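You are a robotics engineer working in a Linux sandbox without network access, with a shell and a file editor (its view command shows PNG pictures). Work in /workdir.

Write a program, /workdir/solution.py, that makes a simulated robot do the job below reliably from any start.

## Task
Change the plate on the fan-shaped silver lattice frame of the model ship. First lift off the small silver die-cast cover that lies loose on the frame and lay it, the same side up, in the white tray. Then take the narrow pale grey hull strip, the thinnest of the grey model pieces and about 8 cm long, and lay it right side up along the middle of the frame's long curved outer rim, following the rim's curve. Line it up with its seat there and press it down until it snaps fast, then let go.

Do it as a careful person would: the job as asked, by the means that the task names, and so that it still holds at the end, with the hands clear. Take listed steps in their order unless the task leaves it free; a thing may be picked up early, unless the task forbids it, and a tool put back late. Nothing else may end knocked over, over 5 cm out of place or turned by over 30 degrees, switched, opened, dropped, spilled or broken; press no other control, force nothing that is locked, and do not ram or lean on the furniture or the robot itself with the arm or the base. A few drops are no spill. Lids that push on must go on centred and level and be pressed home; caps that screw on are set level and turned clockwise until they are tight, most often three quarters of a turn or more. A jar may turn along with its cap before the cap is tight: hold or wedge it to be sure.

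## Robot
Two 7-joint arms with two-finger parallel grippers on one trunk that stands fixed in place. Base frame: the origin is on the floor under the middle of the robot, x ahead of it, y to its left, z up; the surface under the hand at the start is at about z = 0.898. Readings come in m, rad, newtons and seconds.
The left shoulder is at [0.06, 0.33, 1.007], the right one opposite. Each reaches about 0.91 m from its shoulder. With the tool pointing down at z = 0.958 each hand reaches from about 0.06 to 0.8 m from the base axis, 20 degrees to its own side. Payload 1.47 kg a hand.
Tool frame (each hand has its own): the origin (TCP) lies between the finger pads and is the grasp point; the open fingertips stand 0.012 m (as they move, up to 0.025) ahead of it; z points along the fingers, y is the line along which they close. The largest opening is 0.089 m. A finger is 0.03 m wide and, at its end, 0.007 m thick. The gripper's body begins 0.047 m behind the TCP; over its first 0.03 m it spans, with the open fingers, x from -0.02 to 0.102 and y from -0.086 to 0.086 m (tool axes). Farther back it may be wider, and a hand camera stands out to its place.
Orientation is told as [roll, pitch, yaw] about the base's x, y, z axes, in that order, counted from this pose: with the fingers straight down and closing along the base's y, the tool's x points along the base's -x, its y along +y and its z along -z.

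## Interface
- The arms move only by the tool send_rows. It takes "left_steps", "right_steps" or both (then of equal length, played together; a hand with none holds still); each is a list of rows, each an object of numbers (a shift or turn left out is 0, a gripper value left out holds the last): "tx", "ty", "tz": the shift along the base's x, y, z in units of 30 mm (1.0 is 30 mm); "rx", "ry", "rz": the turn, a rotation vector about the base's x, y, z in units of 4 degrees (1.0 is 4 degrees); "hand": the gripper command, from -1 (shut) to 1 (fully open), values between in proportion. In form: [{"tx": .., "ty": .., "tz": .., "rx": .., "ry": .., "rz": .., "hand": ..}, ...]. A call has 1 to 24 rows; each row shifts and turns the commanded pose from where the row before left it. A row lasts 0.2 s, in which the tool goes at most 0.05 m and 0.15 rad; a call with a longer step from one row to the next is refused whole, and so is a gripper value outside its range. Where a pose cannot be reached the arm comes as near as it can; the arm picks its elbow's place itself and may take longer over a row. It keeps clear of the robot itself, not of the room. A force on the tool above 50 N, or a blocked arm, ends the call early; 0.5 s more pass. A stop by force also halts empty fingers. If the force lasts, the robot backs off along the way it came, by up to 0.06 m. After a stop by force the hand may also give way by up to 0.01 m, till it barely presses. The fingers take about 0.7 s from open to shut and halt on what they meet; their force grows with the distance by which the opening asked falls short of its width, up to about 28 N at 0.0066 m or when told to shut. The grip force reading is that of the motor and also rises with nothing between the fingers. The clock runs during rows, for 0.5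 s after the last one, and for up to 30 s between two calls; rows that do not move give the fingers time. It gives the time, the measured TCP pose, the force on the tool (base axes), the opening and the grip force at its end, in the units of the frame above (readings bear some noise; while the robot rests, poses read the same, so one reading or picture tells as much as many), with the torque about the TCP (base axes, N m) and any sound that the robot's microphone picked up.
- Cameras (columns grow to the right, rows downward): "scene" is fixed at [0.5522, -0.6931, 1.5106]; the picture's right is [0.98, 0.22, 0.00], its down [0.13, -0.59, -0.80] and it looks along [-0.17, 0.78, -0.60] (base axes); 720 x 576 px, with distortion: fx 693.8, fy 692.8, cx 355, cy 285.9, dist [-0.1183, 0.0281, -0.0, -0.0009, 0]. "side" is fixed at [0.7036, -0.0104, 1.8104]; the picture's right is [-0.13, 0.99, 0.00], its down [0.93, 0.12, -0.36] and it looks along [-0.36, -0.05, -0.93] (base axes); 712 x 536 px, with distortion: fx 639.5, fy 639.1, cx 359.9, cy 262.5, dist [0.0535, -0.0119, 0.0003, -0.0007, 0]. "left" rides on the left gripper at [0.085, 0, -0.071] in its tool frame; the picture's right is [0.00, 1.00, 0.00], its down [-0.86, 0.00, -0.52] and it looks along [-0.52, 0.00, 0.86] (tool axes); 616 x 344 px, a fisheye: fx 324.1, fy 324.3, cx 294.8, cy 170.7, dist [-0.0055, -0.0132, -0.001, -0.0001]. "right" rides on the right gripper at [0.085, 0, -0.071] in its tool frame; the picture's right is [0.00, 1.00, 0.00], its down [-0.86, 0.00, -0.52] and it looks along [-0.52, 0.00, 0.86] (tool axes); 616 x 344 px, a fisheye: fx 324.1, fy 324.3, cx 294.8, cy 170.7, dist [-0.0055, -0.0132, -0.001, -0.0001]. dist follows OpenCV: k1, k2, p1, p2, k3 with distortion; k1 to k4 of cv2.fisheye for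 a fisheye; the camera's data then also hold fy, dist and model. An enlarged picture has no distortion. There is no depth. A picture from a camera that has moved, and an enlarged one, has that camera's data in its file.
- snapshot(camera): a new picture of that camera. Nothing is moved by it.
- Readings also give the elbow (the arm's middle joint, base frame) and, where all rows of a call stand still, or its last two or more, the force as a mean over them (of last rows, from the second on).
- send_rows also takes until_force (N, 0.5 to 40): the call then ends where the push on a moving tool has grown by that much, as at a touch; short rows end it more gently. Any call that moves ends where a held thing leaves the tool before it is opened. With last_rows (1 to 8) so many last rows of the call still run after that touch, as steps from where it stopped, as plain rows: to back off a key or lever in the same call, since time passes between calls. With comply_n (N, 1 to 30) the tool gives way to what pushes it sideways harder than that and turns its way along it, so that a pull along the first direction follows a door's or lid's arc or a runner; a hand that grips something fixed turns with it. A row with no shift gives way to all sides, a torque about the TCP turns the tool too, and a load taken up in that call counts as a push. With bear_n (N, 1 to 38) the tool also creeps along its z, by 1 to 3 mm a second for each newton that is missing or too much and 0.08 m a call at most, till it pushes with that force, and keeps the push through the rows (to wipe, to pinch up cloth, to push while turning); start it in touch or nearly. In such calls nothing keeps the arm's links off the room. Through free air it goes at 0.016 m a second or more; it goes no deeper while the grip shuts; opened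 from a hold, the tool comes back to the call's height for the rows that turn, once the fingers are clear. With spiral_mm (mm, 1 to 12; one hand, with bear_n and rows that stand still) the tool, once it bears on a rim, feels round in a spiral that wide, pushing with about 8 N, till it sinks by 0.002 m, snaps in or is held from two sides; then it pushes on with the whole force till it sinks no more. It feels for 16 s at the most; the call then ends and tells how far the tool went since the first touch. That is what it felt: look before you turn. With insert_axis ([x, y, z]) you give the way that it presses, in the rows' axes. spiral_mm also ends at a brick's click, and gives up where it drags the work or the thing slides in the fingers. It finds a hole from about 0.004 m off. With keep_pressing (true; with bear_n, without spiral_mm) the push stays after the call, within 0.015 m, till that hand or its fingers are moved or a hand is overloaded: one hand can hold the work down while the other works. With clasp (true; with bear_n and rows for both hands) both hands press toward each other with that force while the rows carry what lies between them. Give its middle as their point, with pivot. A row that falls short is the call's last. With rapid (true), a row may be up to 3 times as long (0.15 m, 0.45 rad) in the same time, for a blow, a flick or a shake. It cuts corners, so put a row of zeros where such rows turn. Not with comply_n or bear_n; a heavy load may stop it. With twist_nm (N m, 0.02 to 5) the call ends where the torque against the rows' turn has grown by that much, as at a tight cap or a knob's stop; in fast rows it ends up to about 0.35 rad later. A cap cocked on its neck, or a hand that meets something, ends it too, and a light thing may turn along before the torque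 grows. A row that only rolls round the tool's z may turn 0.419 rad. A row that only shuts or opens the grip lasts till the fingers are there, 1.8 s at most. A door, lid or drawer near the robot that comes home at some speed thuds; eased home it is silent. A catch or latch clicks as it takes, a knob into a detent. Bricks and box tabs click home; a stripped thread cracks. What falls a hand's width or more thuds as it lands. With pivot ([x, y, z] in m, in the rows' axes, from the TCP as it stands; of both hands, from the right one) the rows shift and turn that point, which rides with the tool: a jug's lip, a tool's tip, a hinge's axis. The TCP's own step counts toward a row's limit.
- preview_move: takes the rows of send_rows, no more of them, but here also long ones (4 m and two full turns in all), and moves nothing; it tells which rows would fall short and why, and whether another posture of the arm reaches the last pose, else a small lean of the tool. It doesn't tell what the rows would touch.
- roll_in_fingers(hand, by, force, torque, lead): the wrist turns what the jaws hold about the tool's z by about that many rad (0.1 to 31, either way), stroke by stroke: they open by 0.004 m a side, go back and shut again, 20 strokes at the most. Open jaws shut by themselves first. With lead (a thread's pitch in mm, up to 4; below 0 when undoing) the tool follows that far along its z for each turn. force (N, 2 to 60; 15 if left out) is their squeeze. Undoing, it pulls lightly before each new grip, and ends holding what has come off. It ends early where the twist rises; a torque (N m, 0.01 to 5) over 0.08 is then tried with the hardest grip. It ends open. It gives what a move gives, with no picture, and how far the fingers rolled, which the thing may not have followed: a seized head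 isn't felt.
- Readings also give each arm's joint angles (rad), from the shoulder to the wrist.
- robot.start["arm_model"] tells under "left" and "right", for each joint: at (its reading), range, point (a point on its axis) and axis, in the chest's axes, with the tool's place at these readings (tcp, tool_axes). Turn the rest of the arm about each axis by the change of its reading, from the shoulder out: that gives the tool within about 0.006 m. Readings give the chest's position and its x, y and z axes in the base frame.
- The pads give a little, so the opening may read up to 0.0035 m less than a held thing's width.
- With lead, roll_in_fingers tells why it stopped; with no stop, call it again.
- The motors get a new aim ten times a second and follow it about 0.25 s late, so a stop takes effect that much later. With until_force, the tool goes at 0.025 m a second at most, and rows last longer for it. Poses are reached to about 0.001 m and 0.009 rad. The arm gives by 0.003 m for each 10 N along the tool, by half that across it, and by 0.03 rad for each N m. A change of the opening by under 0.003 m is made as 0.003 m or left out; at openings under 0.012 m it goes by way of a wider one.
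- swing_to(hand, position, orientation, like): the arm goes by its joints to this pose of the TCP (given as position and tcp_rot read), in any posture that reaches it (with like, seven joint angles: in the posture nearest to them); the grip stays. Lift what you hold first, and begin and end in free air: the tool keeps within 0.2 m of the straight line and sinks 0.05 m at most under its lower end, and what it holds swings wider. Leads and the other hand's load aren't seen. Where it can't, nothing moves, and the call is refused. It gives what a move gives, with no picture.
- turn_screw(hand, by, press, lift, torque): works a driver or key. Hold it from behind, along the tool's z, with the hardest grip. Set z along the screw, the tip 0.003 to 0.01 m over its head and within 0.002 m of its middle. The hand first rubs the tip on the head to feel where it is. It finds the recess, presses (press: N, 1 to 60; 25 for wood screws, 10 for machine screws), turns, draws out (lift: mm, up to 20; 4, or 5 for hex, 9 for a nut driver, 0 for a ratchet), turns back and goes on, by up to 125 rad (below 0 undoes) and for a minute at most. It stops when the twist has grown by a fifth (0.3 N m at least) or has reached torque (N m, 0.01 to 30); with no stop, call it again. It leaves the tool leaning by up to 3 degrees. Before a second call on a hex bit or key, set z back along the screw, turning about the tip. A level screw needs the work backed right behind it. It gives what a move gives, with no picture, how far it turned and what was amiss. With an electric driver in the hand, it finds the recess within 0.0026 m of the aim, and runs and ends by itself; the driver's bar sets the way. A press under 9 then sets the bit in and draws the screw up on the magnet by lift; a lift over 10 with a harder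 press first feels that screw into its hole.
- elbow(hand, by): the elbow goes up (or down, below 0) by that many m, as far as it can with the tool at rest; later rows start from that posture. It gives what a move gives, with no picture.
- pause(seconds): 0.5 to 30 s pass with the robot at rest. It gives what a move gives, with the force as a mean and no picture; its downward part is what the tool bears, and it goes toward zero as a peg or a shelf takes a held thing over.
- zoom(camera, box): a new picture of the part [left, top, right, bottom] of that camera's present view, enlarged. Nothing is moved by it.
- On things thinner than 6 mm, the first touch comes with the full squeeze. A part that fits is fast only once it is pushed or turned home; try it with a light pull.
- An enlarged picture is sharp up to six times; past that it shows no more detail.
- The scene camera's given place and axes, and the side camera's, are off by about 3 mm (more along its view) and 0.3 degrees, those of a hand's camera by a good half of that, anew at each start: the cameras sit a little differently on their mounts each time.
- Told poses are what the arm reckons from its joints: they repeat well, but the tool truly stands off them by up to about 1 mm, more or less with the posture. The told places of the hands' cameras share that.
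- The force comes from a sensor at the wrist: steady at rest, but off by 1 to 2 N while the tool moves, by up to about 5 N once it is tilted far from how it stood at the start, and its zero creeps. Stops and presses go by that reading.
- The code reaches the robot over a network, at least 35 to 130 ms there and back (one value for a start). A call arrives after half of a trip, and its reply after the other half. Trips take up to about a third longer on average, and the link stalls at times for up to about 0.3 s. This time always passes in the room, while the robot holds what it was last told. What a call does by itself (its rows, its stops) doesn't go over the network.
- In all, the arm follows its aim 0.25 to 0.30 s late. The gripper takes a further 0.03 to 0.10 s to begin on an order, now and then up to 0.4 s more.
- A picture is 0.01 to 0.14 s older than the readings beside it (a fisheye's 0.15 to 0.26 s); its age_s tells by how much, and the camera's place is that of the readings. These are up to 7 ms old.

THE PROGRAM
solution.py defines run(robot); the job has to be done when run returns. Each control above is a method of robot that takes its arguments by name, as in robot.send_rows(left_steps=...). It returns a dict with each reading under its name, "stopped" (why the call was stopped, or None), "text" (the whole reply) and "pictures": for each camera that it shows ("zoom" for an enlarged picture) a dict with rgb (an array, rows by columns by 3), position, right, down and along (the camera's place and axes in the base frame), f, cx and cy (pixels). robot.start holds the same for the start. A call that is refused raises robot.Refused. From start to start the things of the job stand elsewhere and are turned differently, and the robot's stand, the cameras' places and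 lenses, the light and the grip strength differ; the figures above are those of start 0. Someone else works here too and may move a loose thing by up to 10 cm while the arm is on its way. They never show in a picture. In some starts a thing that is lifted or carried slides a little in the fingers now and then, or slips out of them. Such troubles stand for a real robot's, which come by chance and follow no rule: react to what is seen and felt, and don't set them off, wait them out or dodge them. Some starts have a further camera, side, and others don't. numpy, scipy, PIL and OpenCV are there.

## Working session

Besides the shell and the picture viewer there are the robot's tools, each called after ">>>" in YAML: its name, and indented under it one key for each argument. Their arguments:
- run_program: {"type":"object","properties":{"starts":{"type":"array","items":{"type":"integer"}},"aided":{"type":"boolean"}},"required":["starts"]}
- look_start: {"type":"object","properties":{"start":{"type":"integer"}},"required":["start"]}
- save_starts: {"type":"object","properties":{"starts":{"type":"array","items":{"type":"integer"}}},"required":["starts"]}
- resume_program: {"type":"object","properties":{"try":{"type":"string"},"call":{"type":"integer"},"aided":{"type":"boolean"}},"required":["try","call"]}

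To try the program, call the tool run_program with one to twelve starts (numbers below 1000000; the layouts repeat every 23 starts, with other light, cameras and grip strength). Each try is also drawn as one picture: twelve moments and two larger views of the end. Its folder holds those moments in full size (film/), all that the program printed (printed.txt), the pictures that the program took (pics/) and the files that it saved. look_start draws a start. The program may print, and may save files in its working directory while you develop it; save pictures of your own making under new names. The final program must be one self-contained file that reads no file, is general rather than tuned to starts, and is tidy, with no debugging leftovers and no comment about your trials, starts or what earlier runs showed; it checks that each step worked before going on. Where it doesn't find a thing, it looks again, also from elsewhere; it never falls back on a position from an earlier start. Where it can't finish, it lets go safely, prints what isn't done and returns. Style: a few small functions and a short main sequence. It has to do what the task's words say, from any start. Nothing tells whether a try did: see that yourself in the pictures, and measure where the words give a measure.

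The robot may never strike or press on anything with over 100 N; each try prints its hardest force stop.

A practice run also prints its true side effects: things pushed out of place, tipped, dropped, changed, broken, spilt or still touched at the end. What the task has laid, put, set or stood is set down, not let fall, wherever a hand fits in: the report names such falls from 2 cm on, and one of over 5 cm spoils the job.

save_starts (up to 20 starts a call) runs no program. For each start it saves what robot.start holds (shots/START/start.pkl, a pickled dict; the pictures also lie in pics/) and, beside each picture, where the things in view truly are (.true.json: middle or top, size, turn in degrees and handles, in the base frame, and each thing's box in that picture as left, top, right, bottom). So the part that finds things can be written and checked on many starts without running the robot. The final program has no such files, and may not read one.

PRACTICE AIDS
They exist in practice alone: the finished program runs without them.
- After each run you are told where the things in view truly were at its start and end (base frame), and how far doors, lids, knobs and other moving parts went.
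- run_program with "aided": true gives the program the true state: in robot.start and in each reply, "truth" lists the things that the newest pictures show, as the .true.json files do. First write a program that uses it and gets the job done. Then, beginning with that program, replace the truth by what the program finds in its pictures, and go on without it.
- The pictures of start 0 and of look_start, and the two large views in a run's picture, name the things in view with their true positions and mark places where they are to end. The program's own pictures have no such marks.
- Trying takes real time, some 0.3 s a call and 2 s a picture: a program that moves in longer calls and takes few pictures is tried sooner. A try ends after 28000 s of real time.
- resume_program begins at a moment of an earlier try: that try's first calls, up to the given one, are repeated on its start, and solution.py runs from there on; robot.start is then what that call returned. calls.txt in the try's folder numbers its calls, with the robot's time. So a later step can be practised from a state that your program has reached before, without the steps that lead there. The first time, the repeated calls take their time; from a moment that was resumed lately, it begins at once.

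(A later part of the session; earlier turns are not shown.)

```bash
cd /workdir; wc -l src/*.py; cat src/a_vision.py
```

```text
  279 src/a_vision.py
  219 src/b_arm.py
  324 src/c_task.py
  822 src/main.py
 1644 total
"""Moves the die-cast cover from the ship frame into the tray, then snaps the hull strip onto the rim.

Lengths are in metres and angles in radians, except for the outlines, which are in millimetres.
A pose is a 4 x 4 matrix in the base frame; the origin of each thing lies on its top face.
"""
from contextlib import suppress

import cv2
import numpy as np
from scipy.ndimage import gaussian_filter1d, map_coordinates, maximum_filter
from scipy.spatial.transform import Rotation

MM = 0.001
TABLE_Z = 0.898
WORK_CENTRE, WORK_RADIUS = (0.5, 0.0), 0.45
LOOKOUTS = (0.4, 0.05), (0.55, -0.1), (0.4, 0.25), (0.3, -0.15)      # where a hand goes to search from
FULL_OPENING = 0.0887
FINGER_LENGTH = 0.025        # from the TCP to the tips of nearly shut fingers
CARRY_Z = TABLE_Z + 0.044    # the TCP's height at which the held strip clears the frame and its screws
OVER_TRAY_Z = TABLE_Z + 0.061    # and that at which the held cover clears the tray's walls
COVER_WIDTH, STRIP_WIDTH = 25.3 * MM, 9.7 * MM      # as the fingers read them
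UPRIGHT_REACH = 0.675        # from the shoulder, with the fingers straight down


# ---------------------------------------------------------------- poses

def shifted(x=0.0, y=0.0, z=0.0):
    pose = np.eye(4)
    pose[:3, 3] = x, y, z
    return pose


def turned(rotation_vector):
    pose = np.eye(4)
    pose[:3, :3] = Rotation.from_rotvec(rotation_vector).as_matrix()
    return pose


def pose_at(position, yaw=0.0):
    return shifted(*position) @ turned((0, 0, yaw))


def at_height(pose, z):
    return shifted(z=z - pose[2, 3]) @ pose


def yaw_of(pose):
    return np.arctan2(pose[1, 0], pose[0, 0])


def wrap(angle, around=0.0):
    return (angle - around + np.pi) % (2 * np.pi) - np.pi + around


def distance(a, b):
    """The horizontal distance between two poses."""
    return np.linalg.norm(a[:2, 3] - b[:2, 3])


def level(pose):
    return pose_at(pose[:3, 3], yaw_of(pose))


QUARTER_TURN, HALF_TURN = turned((0, 0, np.pi / 2)), turned((0, 0, np.pi))


# ---------------------------------------------------------------- shapes

class Shape:
    """A thing's top face: counter-clockwise polygons, and points with outward normals along their edges.

    All in millimetres: its height over the table, the cell size at which it is searched for,
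    the spacing of the points, and the width of its edges.
    """

    def __init__(self, name, polygons, height, cell, spacing, edge):
        self.name, self.height, self.cell, self.edge = name, height * MM, cell * MM, edge * MM
        polygons = [np.array(p, np.float32) for p in polygons]
        edges = []
        for polygon in polygons:
            for a, b in zip(polygon, np.roll(polygon, -1, axis=0)):
                count = max(1, round(np.linalg.norm(b - a) / spacing))
                normal = np.array([b[1] - a[1], a[0] - b[0]]) / np.linalg.norm(b - a)
                for share in (np.arange(count) + 0.5) / count:
                    point = a + share * (b - a)
                    outside = tuple(map(float, point + 3 * normal))
                    if all(cv2.pointPolygonTest(p, outside, True) < -2.5 for p in polygons if p is not polygon):
                        edges.append([*point * MM, 0, *normal, 0])
        self.points, self.normals = np.hsplit(np.array(edges), 2)
        self.polygons = [p * MM for p in polygons]


RADII = 114.4, 169.1, 224.0, 278.8       # of the frame's arcs


def bar(a, b, width):
    side = np.array([b[1] - a[1], a[0] - b[0]]) / np.linalg.norm(b - a) * width / 2
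    return [a + side, b + side, b - side, a - side]


def lattice():
    """The frame's spokes and arcs; the origin is the middle of the outer rim, x points outward."""
    def node(radius, degrees):
        return radius * np.array([np.cos(np.radians(degrees)), np.sin(np.radians(degrees))]) - (RADII[-1], 0)

    spokes = [bar(node(RADII[0], a), node(RADII[-1], a), 7.5) for a in range(-30, 31, 15)]
    return spokes + [bar(node(r, a), node(r, a + 10), width)
                     for r, width in zip(RADII, (6.4, 6.5, 6.8, 6.9)) for a in range(-30, 30, 10)]


FRAME = Shape("frame", lattice(), height=9, cell=3, spacing=3, edge=1)
TRAY = Shape("tray", [[(60, -72), (60, 72), (52, 80), (-52, 80), (-60, 72), (-60, -72), (-52, -80), (52, -80)]],
             height=22, cell=4, spacing=4, edge=4)
COVER = Shape("cover", [[(-12.5, -40), (6.5, -38), (12.5, -20), (12.5, 20), (6.5, 38), (-12.5, 40)]],
              height=16, cell=1.5, spacing=1.5, edge=2.5)
STRIP = Shape("strip", [[(3.7, -40.25), (3.43, -30.6), (3.18, -22.6), (2.95, -12.7), (2.83, -2.7), (2.76, 7.2),
                         (2.64, 17.2), (2.49, 25.1), (2.29, 33.85), (-5.54, 31.65), (-5.87, 26.1), (-6.2, 21.1),
                         (-6.53, 15.2), (-6.72, 9.2), (-6.8, 3.2), (-6.8, -2.7), (-6.69, -8.7), (-6.39, -14.7),
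                         (-5.93, -19.7), (-5.26, -24.6), (-4.51, -29.6), (-3.73, -34.6)]],
              height=3.3, cell=1.5, spacing=0.7, edge=1)
UPTURNED = Shape("strip", [STRIP.polygons[0][::-1] * (1, -1) / MM], height=2.5, cell=1.5, spacing=0.7, edge=1)
MIDDLE = shifted(x=-2 * MM)              # from the strip's origin to halfway between its long edges
GRIP_SPOTS = np.arange(-24, 25, 3) * MM  # along the strip
HOLES = Shape("seat", [[(1.7 * np.cos(a), y - 1.7 * np.sin(a)) for a in np.radians(range(0, 360, 15))]
                       for y in (-15, 15)], height=11, cell=0.3, spacing=1, edge=0.4)
SEAT = shifted(-2.5 * MM, 1.9 * MM, 1.5 * MM)       # from the frame to the middle between the holes for the pegs


# ---------------------------------------------------------------- seeing

def project(picture, points):
    """The pixels (column, row) at which points of the base frame appear."""
    rays = (points - picture["position"]) @ np.array([picture[k] for k in ("right", "down", "along")]).T
    a, b = np.moveaxis(rays[..., :2] / np.maximum(rays[..., 2:], 1e-6), -1, 0)
    k, r2 = picture.get("dist"), a * a + b * b
    if picture.get("model") == "fisheye":
        angle = np.arctan(np.sqrt(r2))
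        scale = angle * np.polyval([*k[::-1], 1], angle ** 2) / np.sqrt(r2 + 1e-18)
        a, b = a * scale, b * scale
    elif k is not None:
        scale = np.polyval([k[4], k[1], k[0], 1], np.minimum(r2, 2))
        a, b = (a * scale + 2 * k[2] * a * b + k[3] * (r2 + 2 * a * a),
                b * scale + 2 * k[3] * a * b + k[2] * (r2 + 2 * b * b))
    return np.stack([picture["cx"] + picture["f"] * a, picture["cy"] + picture.get("fy", picture["f"]) * b], -1)


def brightness(picture, points):
    """The grey values at which points of the base frame appear; NaN outside the picture."""
    if "grey" not in picture:
        picture["grey"] = picture["rgb"].mean(axis=2)
    pixels = project(picture, points)
    return map_coordinates(picture["grey"], [pixels[..., 1], pixels[..., 0]], order=1, cval=np.nan)


def strip_views(picture):
    """Two ways of seeing the strip, each with the score that it must reach.

    On the bare table it is simply bright; among the frame's bars only its greenish tint tells it apart.
    """
    rgb = cv2.GaussianBlur(np.float32(picture["rgb"]), (0, 0), 1)
    tint, grey = rgb @ np.float32((-0.58, 1, -0.42)), rgb.mean(axis=2)
    tint = (tint - grey * np.median(tint / (grey + 5))) * (rgb.max(axis=2) < 250)
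    return (picture, 0.75), ({**picture, "grey": np.clip(20 + 10 * tint, 0, 150)}, 0.55)


def edge_offsets(picture, points, normals, reach, blur):
    """How far along each normal the picture turns from bright to dark, and where it does so clearly."""
    steps = np.linspace(-reach, reach, 41)
    step, row = steps[1] - steps[0], np.arange(len(points))
    profiles = brightness(picture, points[:, None] + steps[:, None] * normals[:, None])
    seen, profiles = np.isfinite(profiles).all(axis=1), np.nan_to_num(profiles)
    slopes = -gaussian_filter1d(profiles, max(1.2, blur / step), axis=1, order=1, mode="nearest")
    peak = slopes[:, 1:-1].argmax(axis=1) + 1
    before, at, after = (slopes[row, peak + i] for i in (-1, 0, 1))
    offsets = steps[peak] + step * np.clip(0.5 * (before - after) / (before - 2 * at + after - 1e-9), -1, 1)
    inner, outer = (profiles[row, np.clip(peak + i, 0, 40)] for i in (-8, 8))
    return offsets, seen & (inner - outer > 4 + 0.1 * inner), seen


def fit(picture, shape, guess, reach, lift=0.01 * MM, tilt=1e-4):
    """Fits the shape's outline to the picture's edges within reach of a guessed pose.

    lift and tilt tell how unsure the guess's height and slope are. Returns the pose and the share
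    of the outline in view that lies on edges.
    """
    pose, moved = guess.copy(), np.zeros(6)
    prior = np.diag(1 / np.array([0.05, 0.05, lift, tilt, tilt, 1.0]) ** 2)
    pixel = np.linalg.norm(guess[:3, 3] - picture["position"]) / picture["f"]
    finest = max(shape.edge, 2.5 * pixel)
    for span in np.geomspace(max(reach, finest), finest, 7):
        arms, normals, up = shape.points @ pose[:3, :3].T, shape.normals @ pose[:3, :3].T, pose[:3, 2]
        offsets, clear, seen = edge_offsets(picture, arms + pose[:3, 3], normals, span, 0.7 * pixel)
        rays = arms + pose[:3, 3] - picture["position"]
        gains = normals - np.outer((normals * rays).sum(axis=1) / (rays @ up), up)
        jacobian, change = np.hstack([gains, np.cross(arms, gains)]), np.zeros(6)
        for tolerance in np.geomspace(span, span / 7, 8):
            weights = clear / (1 + ((offsets - jacobian @ change) / tolerance) ** 2) / (0.5 * span) ** 2
            change = np.linalg.solve(jacobian.T * weights @ jacobian + prior,
                                     jacobian.T @ (weights * offsets) - prior @ moved)
        moved += change
        pose[:3, 3] += change[:3]
        pose[:3, :3] = Rotation.from_rotvec(change[3:]).as_matrix() @ pose[:3, :3]
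    on_edge = clear & (np.abs(offsets - jacobian @ change) < 0.3 * finest)
    return pose, on_edge.sum() / max(seen.sum(), 0.5 * len(seen))


def top_view(picture, z, centre, radius, cell):
    """A level grid of points round centre, and the grey values there; what is out of view counts as dark."""
    axis = np.arange(-radius, radius, cell)
    grid = np.stack(np.broadcast_arrays(centre[0] + axis, centre[1] + axis[:, None], z), axis=-1)
    view = brightness(picture, grid)
    return grid, np.float32(np.nan_to_num(view, nan=np.percentile(picture["grey"], 25)))


def best_matches(grid, shape, match):
    """Tries the shape's silhouette at all turns; match scores it at all places. Returns four poses with scores."""
    top, top_yaw = np.zeros((2, *grid.shape[:2]))
    for yaw in np.radians(np.arange(0, 360, 4)):
        corners = [p @ turned((0, 0, yaw))[:2, :2].T / shape.cell for p in shape.polygons]
        low = np.floor(np.vstack(corners).min(axis=0)).astype(int) - 4
        size = np.ceil(np.vstack(corners).max(axis=0)).astype(int) + 5 - low
        silhouette = np.zeros(4 * size[::-1], np.uint8)
        for polygon in corners:
            cv2.fillPoly(silhouette, [np.round(4 * (polygon - low) + 1.5).astype(np.int32)], 255)
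        scores = match(np.float32(cv2.resize(silhouette, tuple(size), interpolation=cv2.INTER_AREA)))
        scores = cv2.warpAffine(scores, np.c_[np.eye(2), -low], top.shape)
        top_yaw[scores > top], top = yaw, np.maximum(top, scores)
    peaks = np.argwhere((top == maximum_filter(top, 11)) & (top > 0.3))
    peaks = sorted(map(tuple, peaks), key=lambda peak: -top[peak])[:4]
    return [(pose_at(grid[peak], top_yaw[peak]), top[peak]) for peak in peaks]


def candidates(picture, shape, centre=WORK_CENTRE, radius=WORK_RADIUS, tilt=0.005):
    """Yields likely poses of a bright shape that lies on the table, each with a score from 0 to 1."""
    grid, view = top_view(picture, TABLE_Z + shape.height, centre, radius, shape.cell)
    view += 3 * (np.indices(view.shape).sum(axis=0) % 2)        # keeps blank areas from matching
    for guess, likeness in best_matches(grid, shape, lambda s: cv2.matchTemplate(view, s, cv2.TM_CCOEFF_NORMED)):
        pose, share = best(fit(picture, shape, start, 3 * shape.cell, lift=3 * MM, tilt=tilt)
                           for start in (guess, guess @ HALF_TURN))
        yield pose, share * likeness ** 0.5


def best(scored):
    """The pose with the highest score, and that score."""
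    return max(scored, key=lambda pair: pair[1], default=(None, 0.0))


def morph(image, operation, size):
    return cv2.morphologyEx(image, operation, cv2.getStructuringElement(cv2.MORPH_ELLIPSE, (size, size)))


def inside_tray(tray, points):
    """How far points lie inside the tray's outline."""
    return (TRAY.polygons[0].max(axis=0) - np.abs((points - tray[:3, 3]) @ tray[:3, :2])).min(axis=-1)


def find_cover(picture, tray, place):
    """The cover's pose near a place, or None.

    Outside the tray it is a bright patch wider than the frame's bars; inside, only its dark outline shows.
    """
    grid, view = top_view(picture, TABLE_Z + COVER.height, place[:2, 3], 0.17, COVER.cell)
    view, depth = np.log(view + 10), inside_tray(tray, grid)
    dark = np.percentile(view, 25)
    patches = morph(np.where(depth < -2 * MM, view, dark), cv2.MORPH_OPEN, 7)
    edges = (morph(patches, cv2.MORPH_GRADIENT, 3) / 0.3 * (depth < -4 * MM)
             + morph(cv2.GaussianBlur(view, (0, 0), 0.6), cv2.MORPH_BLACKHAT, 5) / 0.05 * (depth > 11 * MM))
    edges = morph(np.minimum(edges, 1) ** 2, cv2.MORPH_DILATE, 3)
    not_cover = np.maximum(edges, (patches < dark + 0.25) & (depth < -4 * MM))

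    def match(silhouette):
        body = np.float32(silhouette > 127)
        rim, core = body - morph(body, cv2.MORPH_ERODE, 3), morph(body, cv2.MORPH_ERODE, 9)
        return (cv2.matchTemplate(edges, rim / rim.sum(), cv2.TM_CCORR)
                - cv2.matchTemplate(not_cover, core / core.sum(), cv2.TM_CCORR))

    pose, score = best((pose, score - 20 * distance(pose, place) ** 2)
                       for pose, score in best_matches(grid, COVER, match))
    return pose if score > 0.5 else None
```

```bash
cd /workdir; cat src/b_arm.py
```

```text
# ---------------------------------------------------------------- the robot

class Unfinished(Exception):
    """The job can't be carried on."""


class Missed(Exception):
    """The hand didn't get to the thing, doesn't have it, or no longer has it."""


class Arm:
    """One arm. Its pose is the TCP's, counted from the fingers pointing down and closing along y."""

    def __init__(self, robot, side, pictures):
        self.robot, self.side, self.pictures, self.reply = robot, side, pictures, robot.start
        self.sign = 1 if side == "left" else -1
        self.mid_yaw = 2.4 * self.sign
        self.shoulder = np.add(robot.start["chest position"], robot.start["arm_model"][side]["point"][0])
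        self.heard, self.holding, self.taken_at = "", False, None

    @property
    def pose(self):
        pose = pose_at(self.reply[f"{self.side}_position"])
        pose[:3, :3] = Rotation.from_euler("xyz", self.reply[f"{self.side}_tcp_rot"]).as_matrix()
        return pose

    @property
    def z(self):
        return self.pose[2, 3]

    @property
    def tips(self):
        return (self.pose @ shifted(z=-FINGER_LENGTH))[:3, 3]

    @property
    def opening(self):
        return self.reply[f"{self.side}_opening"]

    @property
    def snapped(self):
        """Whether a snap was heard, and no pop of the part coming off again after it."""
        return self.heard.rfind("snap") > self.heard.rfind("pop")

    def stretch(self, pose):
        return np.linalg.norm(pose[:2, 3] - self.shoulder[:2])

    def grip_pose(self, pose, turn=0.0):
        """The upright pose that grips a thing across its width and leaves the wrist room for a later turn."""
        def effort(yaw):
            yaw = wrap(yaw, self.mid_yaw)
            strain = max(abs(yaw - self.mid_yaw), abs(wrap(yaw + turn - self.mid_yaw)))
            return abs(yaw - wrap(yaw_of(self.pose), self.mid_yaw)) + 10 * (strain > 2.8)
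        return pose_at(pose[:3, 3], min(yaw_of(pose) + np.pi / 2, yaw_of(pose) - np.pi / 2, key=effort))

    def leaning(self, pose, spare=0.0):
        """Tips an upright pose about the fingertips, as far as the arm needs to get there with reach to spare."""
        outward = np.append(pose[:2, 3] - self.shoulder[:2], 0) / self.stretch(pose)
        lean = np.clip((self.stretch(pose) + spare - UPRIGHT_REACH) / 0.24, 0, 0.45)
        tips = pose @ shifted(z=-FINGER_LENGTH) @ turned(lean * np.cross(outward, (0, 0, 1)) @ pose[:3, :3])
        return shifted(z=40 * MM * lean) @ tips @ shifted(z=FINGER_LENGTH)

    def send(self, rows, **options):
        self.pictures.clear()
        rows = [{key: float(value) for key, value in row.items()} for row in rows]
        self.reply = self.robot.send_rows(**{f"{self.side}_steps": rows}, **options)
        self.heard += str(self.reply.get("heard", ""))
        stopped = self.reply["stopped"]
        if self.holding and (self.reply[f"{self.side}_grip_force"] < 4 or "left the tool" in str(stopped)):
            raise Missed
        return stopped

    def open(self, width):
        self.holding = False
        self.send([{"hand": 2 * width / FULL_OPENING - 1}])

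    def grip(self, width, squeeze):
        """Shuts on a thing of this width and tells whether it has it. If so, moves raise Missed once it is lost."""
        self.open(width - squeeze)
        self.holding, self.taken_at = abs(self.opening - width) < 2 * MM, self.pose
        return self.holding

    def follow(self, poses, **options):
        """Goes through these poses, with one row for each, unless it is stopped."""
        rows = []
        for a, b in zip([self.pose, *poses], poses):
            turn = Rotation.from_matrix(b[:3, :3] @ a[:3, :3].T).as_rotvec(degrees=True)
            rows.append(dict(zip(("tx", "ty", "tz", "rx", "ry", "rz"), [*(b - a)[:3, 3] / 0.03, *turn / 4])))
        for first in range(0, len(rows), 24):
            if self.send(rows[first:first + 24], **options):
                return

    def move(self, target, step=40 * MM):
        """Goes straight to a pose, turning the wrist within its range. Tells whether it got there."""
        ends = self.pose, target
        yaws = [wrap(yaw_of(end), self.mid_yaw) for end in ends]
        leans = [Rotation.from_matrix((end @ turned((0, 0, -yaw)))[:3, :3]).as_rotvec()
                 for end, yaw in zip(ends, yaws)]
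        places = [end[:3, 3] for end in ends]
        angle = abs(yaws[1] - yaws[0]) + np.linalg.norm(leans[1] - leans[0])
        count = 2 + int(max(np.linalg.norm(places[1] - places[0]) / step, angle / 0.14))
        path = zip(*(np.linspace(*pair, count)[1:] for pair in (places, leans, yaws)))
        self.follow([shifted(*place) @ turned(lean) @ turned((0, 0, yaw)) for place, lean, yaw in path])
        return np.all(np.abs(self.pose - target) < (0.04, 0.04, 0.04, 5 * MM))

    def rise(self, z, step=40 * MM):
        """Goes straight up to this height; after a press, the first move only takes the load off."""
        for _ in range(3):
            if self.z < z - 1.5 * MM:
                self.move(at_height(self.pose, z), step)

    def hover(self, pose, height):
        """Goes to where the hand's camera looks at an upright pose's place, the TCP this far over the table.

        If its posture keeps it from getting there, it sets out afresh from its parking place.
        """
        self.rise(TABLE_Z + 0.07)
        low = self.leaning(at_height(pose, TABLE_Z + FINGER_LENGTH), spare=0.4 * (height - 0.05))
        view = low @ shifted(z=height - FINGER_LENGTH)
        if not self.move(view):
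            self.park()
            self.move(view)

    def touch_down(self, above, step=10 * MM, tips_z=TABLE_Z - 10 * MM):
        """Goes to a pose and sinks till it meets something, twice over to be sure, or till the tips are at tips_z."""
        if not self.move(above, step):
            raise Missed
        last = np.inf
        while last - self.z > 0.7 * MM and self.z > tips_z + FINGER_LENGTH + 0.7 * MM:
            last, drop = self.z, min(self.z - FINGER_LENGTH - tips_z, 24 * MM)
            count = int(np.ceil(0.99 * drop / MM))
            self.send([{"tz": -drop / count / 0.03}] * count, until_force=2.5)

    def let_go(self):
        """Opens the fingers a little and draws them straight up."""
        self.open(self.opening + 9 * MM)
        self.rise(self.z + 15 * MM, 5 * MM)
        self.rise(TABLE_Z + 0.085)

    def set_down(self, hand):
        """Carries what it holds to over this pose of the hand, and sets it down there."""
        self.rise(self.taken_at[2, 3] + 19 * MM, 4 * MM)
        self.touch_down(at_height(hand, self.z), 20 * MM)
        self.let_go()

    def drag(self, spot, way):
        """Draws a flat thing 18 mm along the table, with the shut fingertips on this spot of its back."""
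        self.open(0)
        self.touch_down(at_height(self.grip_pose(spot), TABLE_Z + FINGER_LENGTH + 20 * MM))
        tx, ty = way[:2] / np.linalg.norm(way[:2]) * 2 * MM / 0.03
        self.send([{}] * 6 + [{"tx": tx, "ty": ty}] * 9, bear_n=6)
        self.rise(TABLE_Z + 0.1)

    def park(self):
        """Goes out of the way and back to its first posture, after setting down anything that it still holds."""
        if self.holding:
            self.holding = False
            self.touch_down(self.pose)
            self.let_go()
        home = pose_at((0.33, 0.45 * self.sign, TABLE_Z + 0.27))
        if distance(self.pose, home) > 0.01:
            self.rise(TABLE_Z + 0.085)
            self.move(home)
            with suppress(self.robot.Refused):
                self.reply = self.robot.swing_to(hand=self.side, position=home[:3, 3].tolist(), orientation=[0, 0, 0],
                                                 like=self.robot.start[f"{self.side}_joint angles"])


class Bench:
    """The two arms and the cameras, and the ways of finding things with them."""

    def __init__(self, robot):
        self.robot, self.pictures = robot, dict(robot.start["pictures"])
        self.cameras = list(self.pictures)
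        self.arms = [Arm(robot, side, self.pictures) for side in ("left", "right")]

    def look(self, camera):
        """The camera's present picture; it is taken anew after any move."""
        if camera not in self.pictures:
            self.pictures[camera] = self.robot.snapshot(camera=camera)["pictures"][camera]
        return self.pictures[camera]

    def zoom(self, camera, pose):
        """An enlarged picture of the 12 cm round a place."""
        view = self.look(camera)
        half = min(0.062 * view["f"] / np.linalg.norm(pose[:3, 3] - view["position"]), 130) * np.array([1, 0.5])
        centre = np.clip(project(view, pose[:3, 3]), half, view["rgb"].shape[1::-1] - half)
        box = [int(edge) for edge in (*centre - half, *centre + half)]
        return self.robot.zoom(camera=camera, box=box)["pictures"]["zoom"]

    def nearer_arm(self, *poses):
        """The arm that best reaches all of these poses; the other one is moved out of its way."""
        near, far = sorted(self.arms, key=lambda arm: max(map(arm.stretch, poses)))
        far.park()
        return near

    def confirm(self, camera, shape, pose):
        """A known pose as this camera now shows it, and whether it does show the shape there."""
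        seen, share = fit(self.look(camera), shape, pose, 20 * MM, lift=4 * MM, tilt=0.005)
        return (seen, True) if share > 0.4 else (pose, False)

    def search(self, shape):
        """The shape's pose from the camera that shows it best, or None."""
        pose, score = best(found for camera in self.cameras for found in candidates(self.look(camera), shape))
        return level(pose) if score > 0.65 else None

    def locate(self, shape, search=None):
        """Searches for the shape, if need be again with the arms out of the way and from other places."""
        search, places = search or (lambda: self.search(shape)), [None, *LOOKOUTS]
        while (pose := search()) is None:
            if not places:
                raise Unfinished(f"the {shape.name} is nowhere to be seen")
            for arm in self.arms:
                arm.park()
            if place := places.pop(0):
                view = pose_at((*place, TABLE_Z + 0.22))
                self.nearer_arm(view).move(view)
        return pose
```

```bash
cd /workdir; cat src/c_task.py
```

```text
# ---------------------------------------------------------------- the cover

def spot_cover(bench, arm, tray, place, height, aside=(0, 0)):
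    """Looks down on a place from this height. Returns the cover's pose near it, or None."""
    arm.hover(shifted(*aside) @ place, height)
    return find_cover(bench.look(arm.side), bench.confirm(arm.side, TRAY, tray)[0], place)


def locate_cover(bench, arm, tray, place):
    """Looks for the cover from over a place and, failing that, from round about it."""
    arm.rise(TABLE_Z + 0.085)
    arm.open(FULL_OPENING)
    for aside in ((0, 0), (0.08, 0), (-0.08, 0), (0, 0.08), (0, -0.08)):
        cover = spot_cover(bench, arm, tray, place, 0.16, aside)
        if cover is not None:
            return cover
    raise Unfinished("the cover is nowhere to be seen")


def lies_in_tray(cover, tray):
    ends = np.array([(cover @ shifted(y=end))[:3, 3] for end in (-40 * MM, 40 * MM)])
    return inside_tray(tray, ends).min() > 6 * MM


def pick_cover(bench, arm, tray, cover):
    """Checks the cover's place from close by and grips it by its long sides, over the frame's bars if that will do.

    If it lies on the table so near the frame that a finger can't get down, it is drawn away for the next attempt.
    """
    arm.open(42 * MM)
    cover = spot_cover(bench, arm, tray, arm.grip_pose(cover), 0.09)
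    if cover is None:
        raise Missed
    hand = arm.leaning(at_height(arm.grip_pose(cover), TABLE_Z + TRAY.height + FINGER_LENGTH + 4 * MM))
    arm.move(at_height(hand, hand[2, 3] + 20 * MM))
    for floor in (FRAME.height, -10 * MM):
        arm.touch_down(hand, tips_z=TABLE_Z + floor)
        arm.rise(arm.z + 3.5 * MM)
        if arm.grip(COVER_WIDTH, 7 * MM):
            return
        arm.open(42 * MM)
    if FRAME.height < arm.tips[2] - TABLE_Z < TRAY.height:
        arm.drag(cover, (tray - cover)[:3, 3])
    raise Missed


def lay_in_tray(bench, arm, tray):
    """Carries the cover low up to the tray, takes it over the wall end first and sets it on the floor.

    If the tray has gone meanwhile, it puts the cover back.
    """
    low, high, way = arm.z + 14 * MM, max(arm.z + 25 * MM, OVER_TRAY_Z), (arm.pose - tray)[:3, 3]
    clear = (TRAY.polygons[0].max(axis=0) + 54 * MM) / np.abs(way[:2] @ tray[:2, :2])
    end_first = arm.grip_pose(tray if clear.argmin() else tray @ QUARTER_TURN)
    if clear.min() < 1:
        arm.rise(low, 7 * MM)
        arm.move(arm.leaning(at_height(shifted(*way * clear.min()) @ end_first, low)), 20 * MM)
    arm.rise(high, 8 * MM)
    arm.move(arm.leaning(at_height(end_first, high)), 25 * MM)
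    tray, there = bench.confirm(arm.side, TRAY, tray)
    if not there:
        return arm.set_down(arm.taken_at)
    arm.touch_down(arm.leaning(at_height(arm.grip_pose(tray), high)), 40 * MM)
    arm.let_go()


def move_cover(bench):
    place = bench.locate(FRAME) @ shifted(x=-0.07)
    for _ in range(12):
        tray = bench.locate(TRAY)
        arm = bench.nearer_arm(place, tray)
        cover = locate_cover(bench, arm, tray, arm.grip_pose(place))
        if lies_in_tray(cover, tray):
            return
        try:
            pick_cover(bench, arm, tray, cover)
            lay_in_tray(bench, arm, tray)
        except Missed:
            arm.let_go()
        place = arm.pose @ QUARTER_TURN
    raise Unfinished("it kept getting away from the fingers")


# ---------------------------------------------------------------- the strip

def spot_strip(bench, camera, place, reach, margin=0.0):
    """Takes a closer look round a place. Returns the strip's pose and outline within reach of it, or None."""
    for view, needed in strip_views(bench.zoom(camera, place)):
        found, score = best(((level(pose), shape), score) for shape in (STRIP, UPTURNED)
                            for pose, score in candidates(view, shape, place[:2, 3], 0.075, tilt=0.1)
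                            if distance(pose, place) < reach)
        if score > needed + margin:
            return found
    return None


def search_strip(bench, last):
    """Searches near the strip's last place, if any, and then, more strictly, everywhere. Returns its pose or None."""
    nearby = [] if last is None else [(last[:2, 3], 0.15, 0.0)]
    for centre, radius, margin in [*nearby, (WORK_CENTRE, WORK_RADIUS, 0.1)]:
        places = [(needed - score, place, camera) for camera in bench.cameras
                  for view, needed in strip_views(bench.look(camera))
                  for place, score in candidates(view, STRIP, centre, radius)]
        for _, place, camera in sorted(places, key=lambda entry: entry[0])[:6]:
            if found := spot_strip(bench, camera, place, 50 * MM, margin):
                return found[0]
    return None


def find_again(bench, arm, home):
    """Finds the strip after a hand left it. Out of sight, it may hang from a fingertip, so these dab the table."""
    last = arm.pose
    if (strip := search_strip(bench, last)) is not None:
        return strip
    arm.open(24 * MM)
    with suppress(Missed):
        arm.touch_down(at_height(arm.grip_pose(home), TABLE_Z + FINGER_LENGTH + 25 * MM), 20 * MM)
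    arm.let_go()
    return bench.locate(STRIP, lambda: search_strip(bench, last))


def bars_from(strip, frame):
    """Points along the frame's edges, across and along the strip from its middle."""
    return (FRAME.points @ frame[:3, :3].T + frame[:3, 3] - (strip @ MIDDLE)[:3, 3]) @ strip[:3, :2]


def topple(arm, hand):
    """Brushes the fingertips sideways to this pose of the hand, so low that they fell a strip standing on its edge."""
    for aside, height in ((32, 25), (32, 6), (0, 6), (0, 60)):
        arm.move(at_height(hand, TABLE_Z + FINGER_LENGTH) @ shifted(0, aside * MM, height * MM), 8 * MM)


def inspect_strip(bench, arm, strip, frame):
    """Checks the strip's place from close by. Returns its pose, its outline and the bars round it."""
    hand = arm.grip_pose(strip, yaw_of(frame) - yaw_of(strip))
    arm.open(24 * MM)
    for height in (0.058, 0.11):
        arm.hover(hand, height)
        if found := spot_strip(bench, arm.side, strip, 25 * MM):
            return *found, bars_from(found[0], bench.confirm(arm.side, FRAME, frame)[0])
    if np.linalg.norm(bars_from(strip, frame), axis=1).min() > 55 * MM:
        topple(arm, hand)
    raise Missed


def free_spots(bars):
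    """The places along the strip at which the fingers can reach the table."""
    return [along for along in GRIP_SPOTS if np.abs(bars - (0, along)).max(axis=1).min() > 19 * MM]


def pick_strip(arm, strip, bars, turn):
    """Grips the strip by its long edges, as deep as the fingers go: between the bars, or else at its raised end."""
    support = np.median([y for x, y in bars if abs(x) < 5 * MM and abs(y) < 37 * MM] or [0])
    raised = np.clip(support + np.copysign(12 * MM, support), -27 * MM, 27 * MM)
    free = free_spots(bars)
    spot = strip @ MIDDLE @ shifted(y=min(free, key=abs, default=raised))
    if len(free) < len(GRIP_SPOTS):
        arm.open(19 * MM)
    arm.touch_down(at_height(arm.grip_pose(spot, turn), TABLE_Z + FINGER_LENGTH + 20 * MM))
    arm.send([{"tz": -0.6 * MM / 0.03}])
    if not arm.grip(STRIP_WIDTH, 3.7 * MM):
        raise Missed


def drag_strip(arm, strip, bars):
    """Draws the strip away from a bar that it lies along."""
    away = -np.sign(sum(x for x, y in bars if abs(x) < 20 * MM and abs(y) < 25 * MM) or 1)
    arm.drag(strip @ MIDDLE @ shifted(x=away * 4.5 * MM), away * strip[:3, 0])


def pitched(place, along, height, degrees):
    """The hand's pose, pitched with its camera up, with the fingers' lower corner so many mm along and over a place."""
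    corner = at_height(place, TABLE_Z + height * MM) @ shifted(x=along * MM)
    return corner @ turned((0, np.radians(degrees), 0)) @ shifted(x=-15 * MM, z=FINGER_LENGTH)


def prop_on_spoke(arm, frame, side, held):
    """Props the upturned strip on the frame's outermost spoke on one side, its pointed end jutting out and up.

    Returns its place, with x pointing to that end.
    """
    between = frame @ shifted(x=-RADII[-1] * MM) @ turned((0, 0, side * np.radians(22.5))) @ shifted(x=180 * MM)
    rest = level(between @ turned((0, 0, side * np.pi / 2)) @ shifted(x=14 * MM))
    arm.set_down(pose_at(rest[:3, 3], yaw_of(rest) - np.pi / 2 - yaw_of(held)))
    return rest


def turn_over(arm, rest, place):
    """Takes the resting strip deep between the fingers, swings it end over end and draws it flat at a place.

    Should it roll onto its edge on the way, the fingertips then brush it over.
    """
    arm.park()
    arm.open(20 * MM)
    arm.move(pitched(rest, 22, 60, 66))
    arm.move(pitched(rest, 22, 5, 66), 8 * MM)
    if not arm.grip(8.5 * MM, 3 * MM):
        raise Missed
    arm.move(pitched(rest, 22, 15, 66), 4 * MM)
    arm.move(pitched(place, 30, 15, 66), 20 * MM)
    swing = [(30, 15 - a / 7 + 64 * np.sin(np.radians(a)), 66 - a) for a in range(8, 113, 8)]
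    draw = [*np.linspace(swing[-1], (-25, 24, -28), 9)[1:], (-27, 21, -28), (-30, 17, -28)]
    try:
        arm.follow([pitched(place, *way) for way in swing + draw])
        arm.let_go()
    except Missed:
        arm.let_go()
        topple(arm, place @ shifted(x=-15 * MM))


def sight_seat(bench, arm, frame, held):
    """Holds the strip over a dark cell beside its seat, and measures it and the seat's holes in one picture.

    Returns the frame's pose and the hand's pose that puts the pegs over the holes, or None twice.
    """
    arm.rise(CARRY_Z, 4 * MM)
    for _ in range(4):
        view = level(frame @ shifted(x=-31 * MM) @ SEAT @ np.linalg.inv(held))
        arm.move(at_height(view, CARRY_Z), 20 * MM)
        seen, there = bench.confirm(arm.side, FRAME, frame)
        if there and distance(seen, frame) < 6 * MM:
            picture = bench.zoom(arm.side, arm.pose @ held)
            holes, holes_share = fit(picture, HOLES, level(seen) @ SEAT, 2 * MM, lift=2 * MM)
            over_holes = arm.z - arm.taken_at[2, 3] + STRIP.height - HOLES.height
            strip, strip_share = fit(picture, STRIP, at_height(arm.pose @ held, holes[2, 3] + over_holes), 6 * MM)
            if holes_share > 0.6 and strip_share > 0.4:
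                return seen, level(holes @ np.linalg.inv(strip) @ arm.pose)
        frame = seen if there else bench.search(FRAME)
        if frame is None:
            break
    return None, None


def strip_on_seat(bench, arm, frame):
    """Whether the hand's camera shows the strip lying where its seat is."""
    frame, _ = fit(bench.look(arm.side), FRAME, frame, 12 * MM, lift=2 * MM, tilt=0.005)
    seat = frame @ SEAT @ shifted(z=1.5 * MM)
    strip, share = fit(bench.zoom(arm.side, seat), STRIP, seat, 2 * MM)
    return share > 0.3 and distance(strip, seat) < 3 * MM


def work_in(arm):
    """Presses ever harder till it snaps, easing the work to and fro so that the pegs find the holes' middle."""
    touched, inward = arm.tips, (arm.shoulder - arm.pose[:3, 3])[:2] / arm.stretch(arm.pose)
    for force in (12, 18, 25, 32):
        for way in (inward, -inward):
            tx, ty = way * 1.2 * MM / 0.03
            for _ in range(force // 2):
                if arm.send([{"tx": tx, "ty": ty}, {}, {}], bear_n=force) or arm.snapped:
                    return
                if (arm.tips - touched)[:2] @ way > 1 * MM:
                    break


def press_home(arm, above):
    """Presses on the strip with the shut fingertips. Tells whether it was heard to snap."""
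    arm.open(0)
    arm.touch_down(above, 15 * MM, TABLE_Z + 5 * MM)
    work_in(arm)
    arm.rise(TABLE_Z + 0.085)
    arm.open(24 * MM)
    return arm.snapped


def seat_strip(bench, arm, frame, held):
    """Lays the held strip with its pegs in their holes and presses it home. Tells whether it sits fast."""
    frame, goal = sight_seat(bench, arm, frame, held)
    if goal is None:
        arm.set_down(arm.taken_at)
        return False
    above = at_height(goal, arm.taken_at[2, 3] + HOLES.height + 6 * MM)
    arm.touch_down(above, tips_z=TABLE_Z + 5 * MM)
    arm.let_go()
    return strip_on_seat(bench, arm, frame) and press_home(arm, above) and strip_on_seat(bench, arm, frame)


def mount_strip(bench):
    """Each round takes the strip as it lies: back from the frame to the table, over if upturned, else to its seat."""
    home, arm, gripped = bench.locate(STRIP, lambda: search_strip(bench, None)), None, True
    for _ in range(40):
        strip = find_again(bench, arm, home) if arm else home
        frame = bench.locate(FRAME)
        arm = bench.nearer_arm(strip, frame, home)
        try:
            strip, shape, bars = inspect_strip(bench, arm, strip, frame)
            room = len(free_spots(bars)) / len(GRIP_SPOTS)
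            if room == 0 and not gripped:
                drag_strip(arm, strip, bars)
                gripped = True
                continue
            gripped = False
            pick_strip(arm, strip, bars, yaw_of(frame) - yaw_of(strip))
            gripped, held = True, np.linalg.inv(arm.pose) @ strip
            if room < 1 or arm.tips[2] > TABLE_Z + 2 * MM:
                arm.set_down(arm.grip_pose(home))
            elif shape is UPTURNED:
                side = np.sign((home - frame)[:3, 3] @ frame[:3, 1])
                rest = prop_on_spoke(arm, frame, side, held)
                arm = bench.nearer_arm(home)
                turn_over(arm, rest, pose_at(home[:3, 3], yaw_of(frame) + side * np.pi / 2))
            elif seat_strip(bench, arm, frame, held):
                return
        except Missed:
            arm.let_go()
            arm.open(FULL_OPENING)
            arm.hover(level(arm.pose), 0.12)
        if arm.snapped:
            break
    raise Unfinished("it is not seen to sit fast in its seat")


def run(robot):
    bench = Bench(robot)
    steps = [(move_cover, "laying the cover in the tray"), (mount_strip, "snapping the strip onto the rim")]
    try:
        while steps:
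            steps[0][0](bench)
            steps.pop(0)
    except (Unfinished, robot.Refused) as trouble:
        print(f"Not done: {' and '.join(name for _, name in steps)} ({trouble}).")
    for arm in bench.arms:
        arm.park()
```

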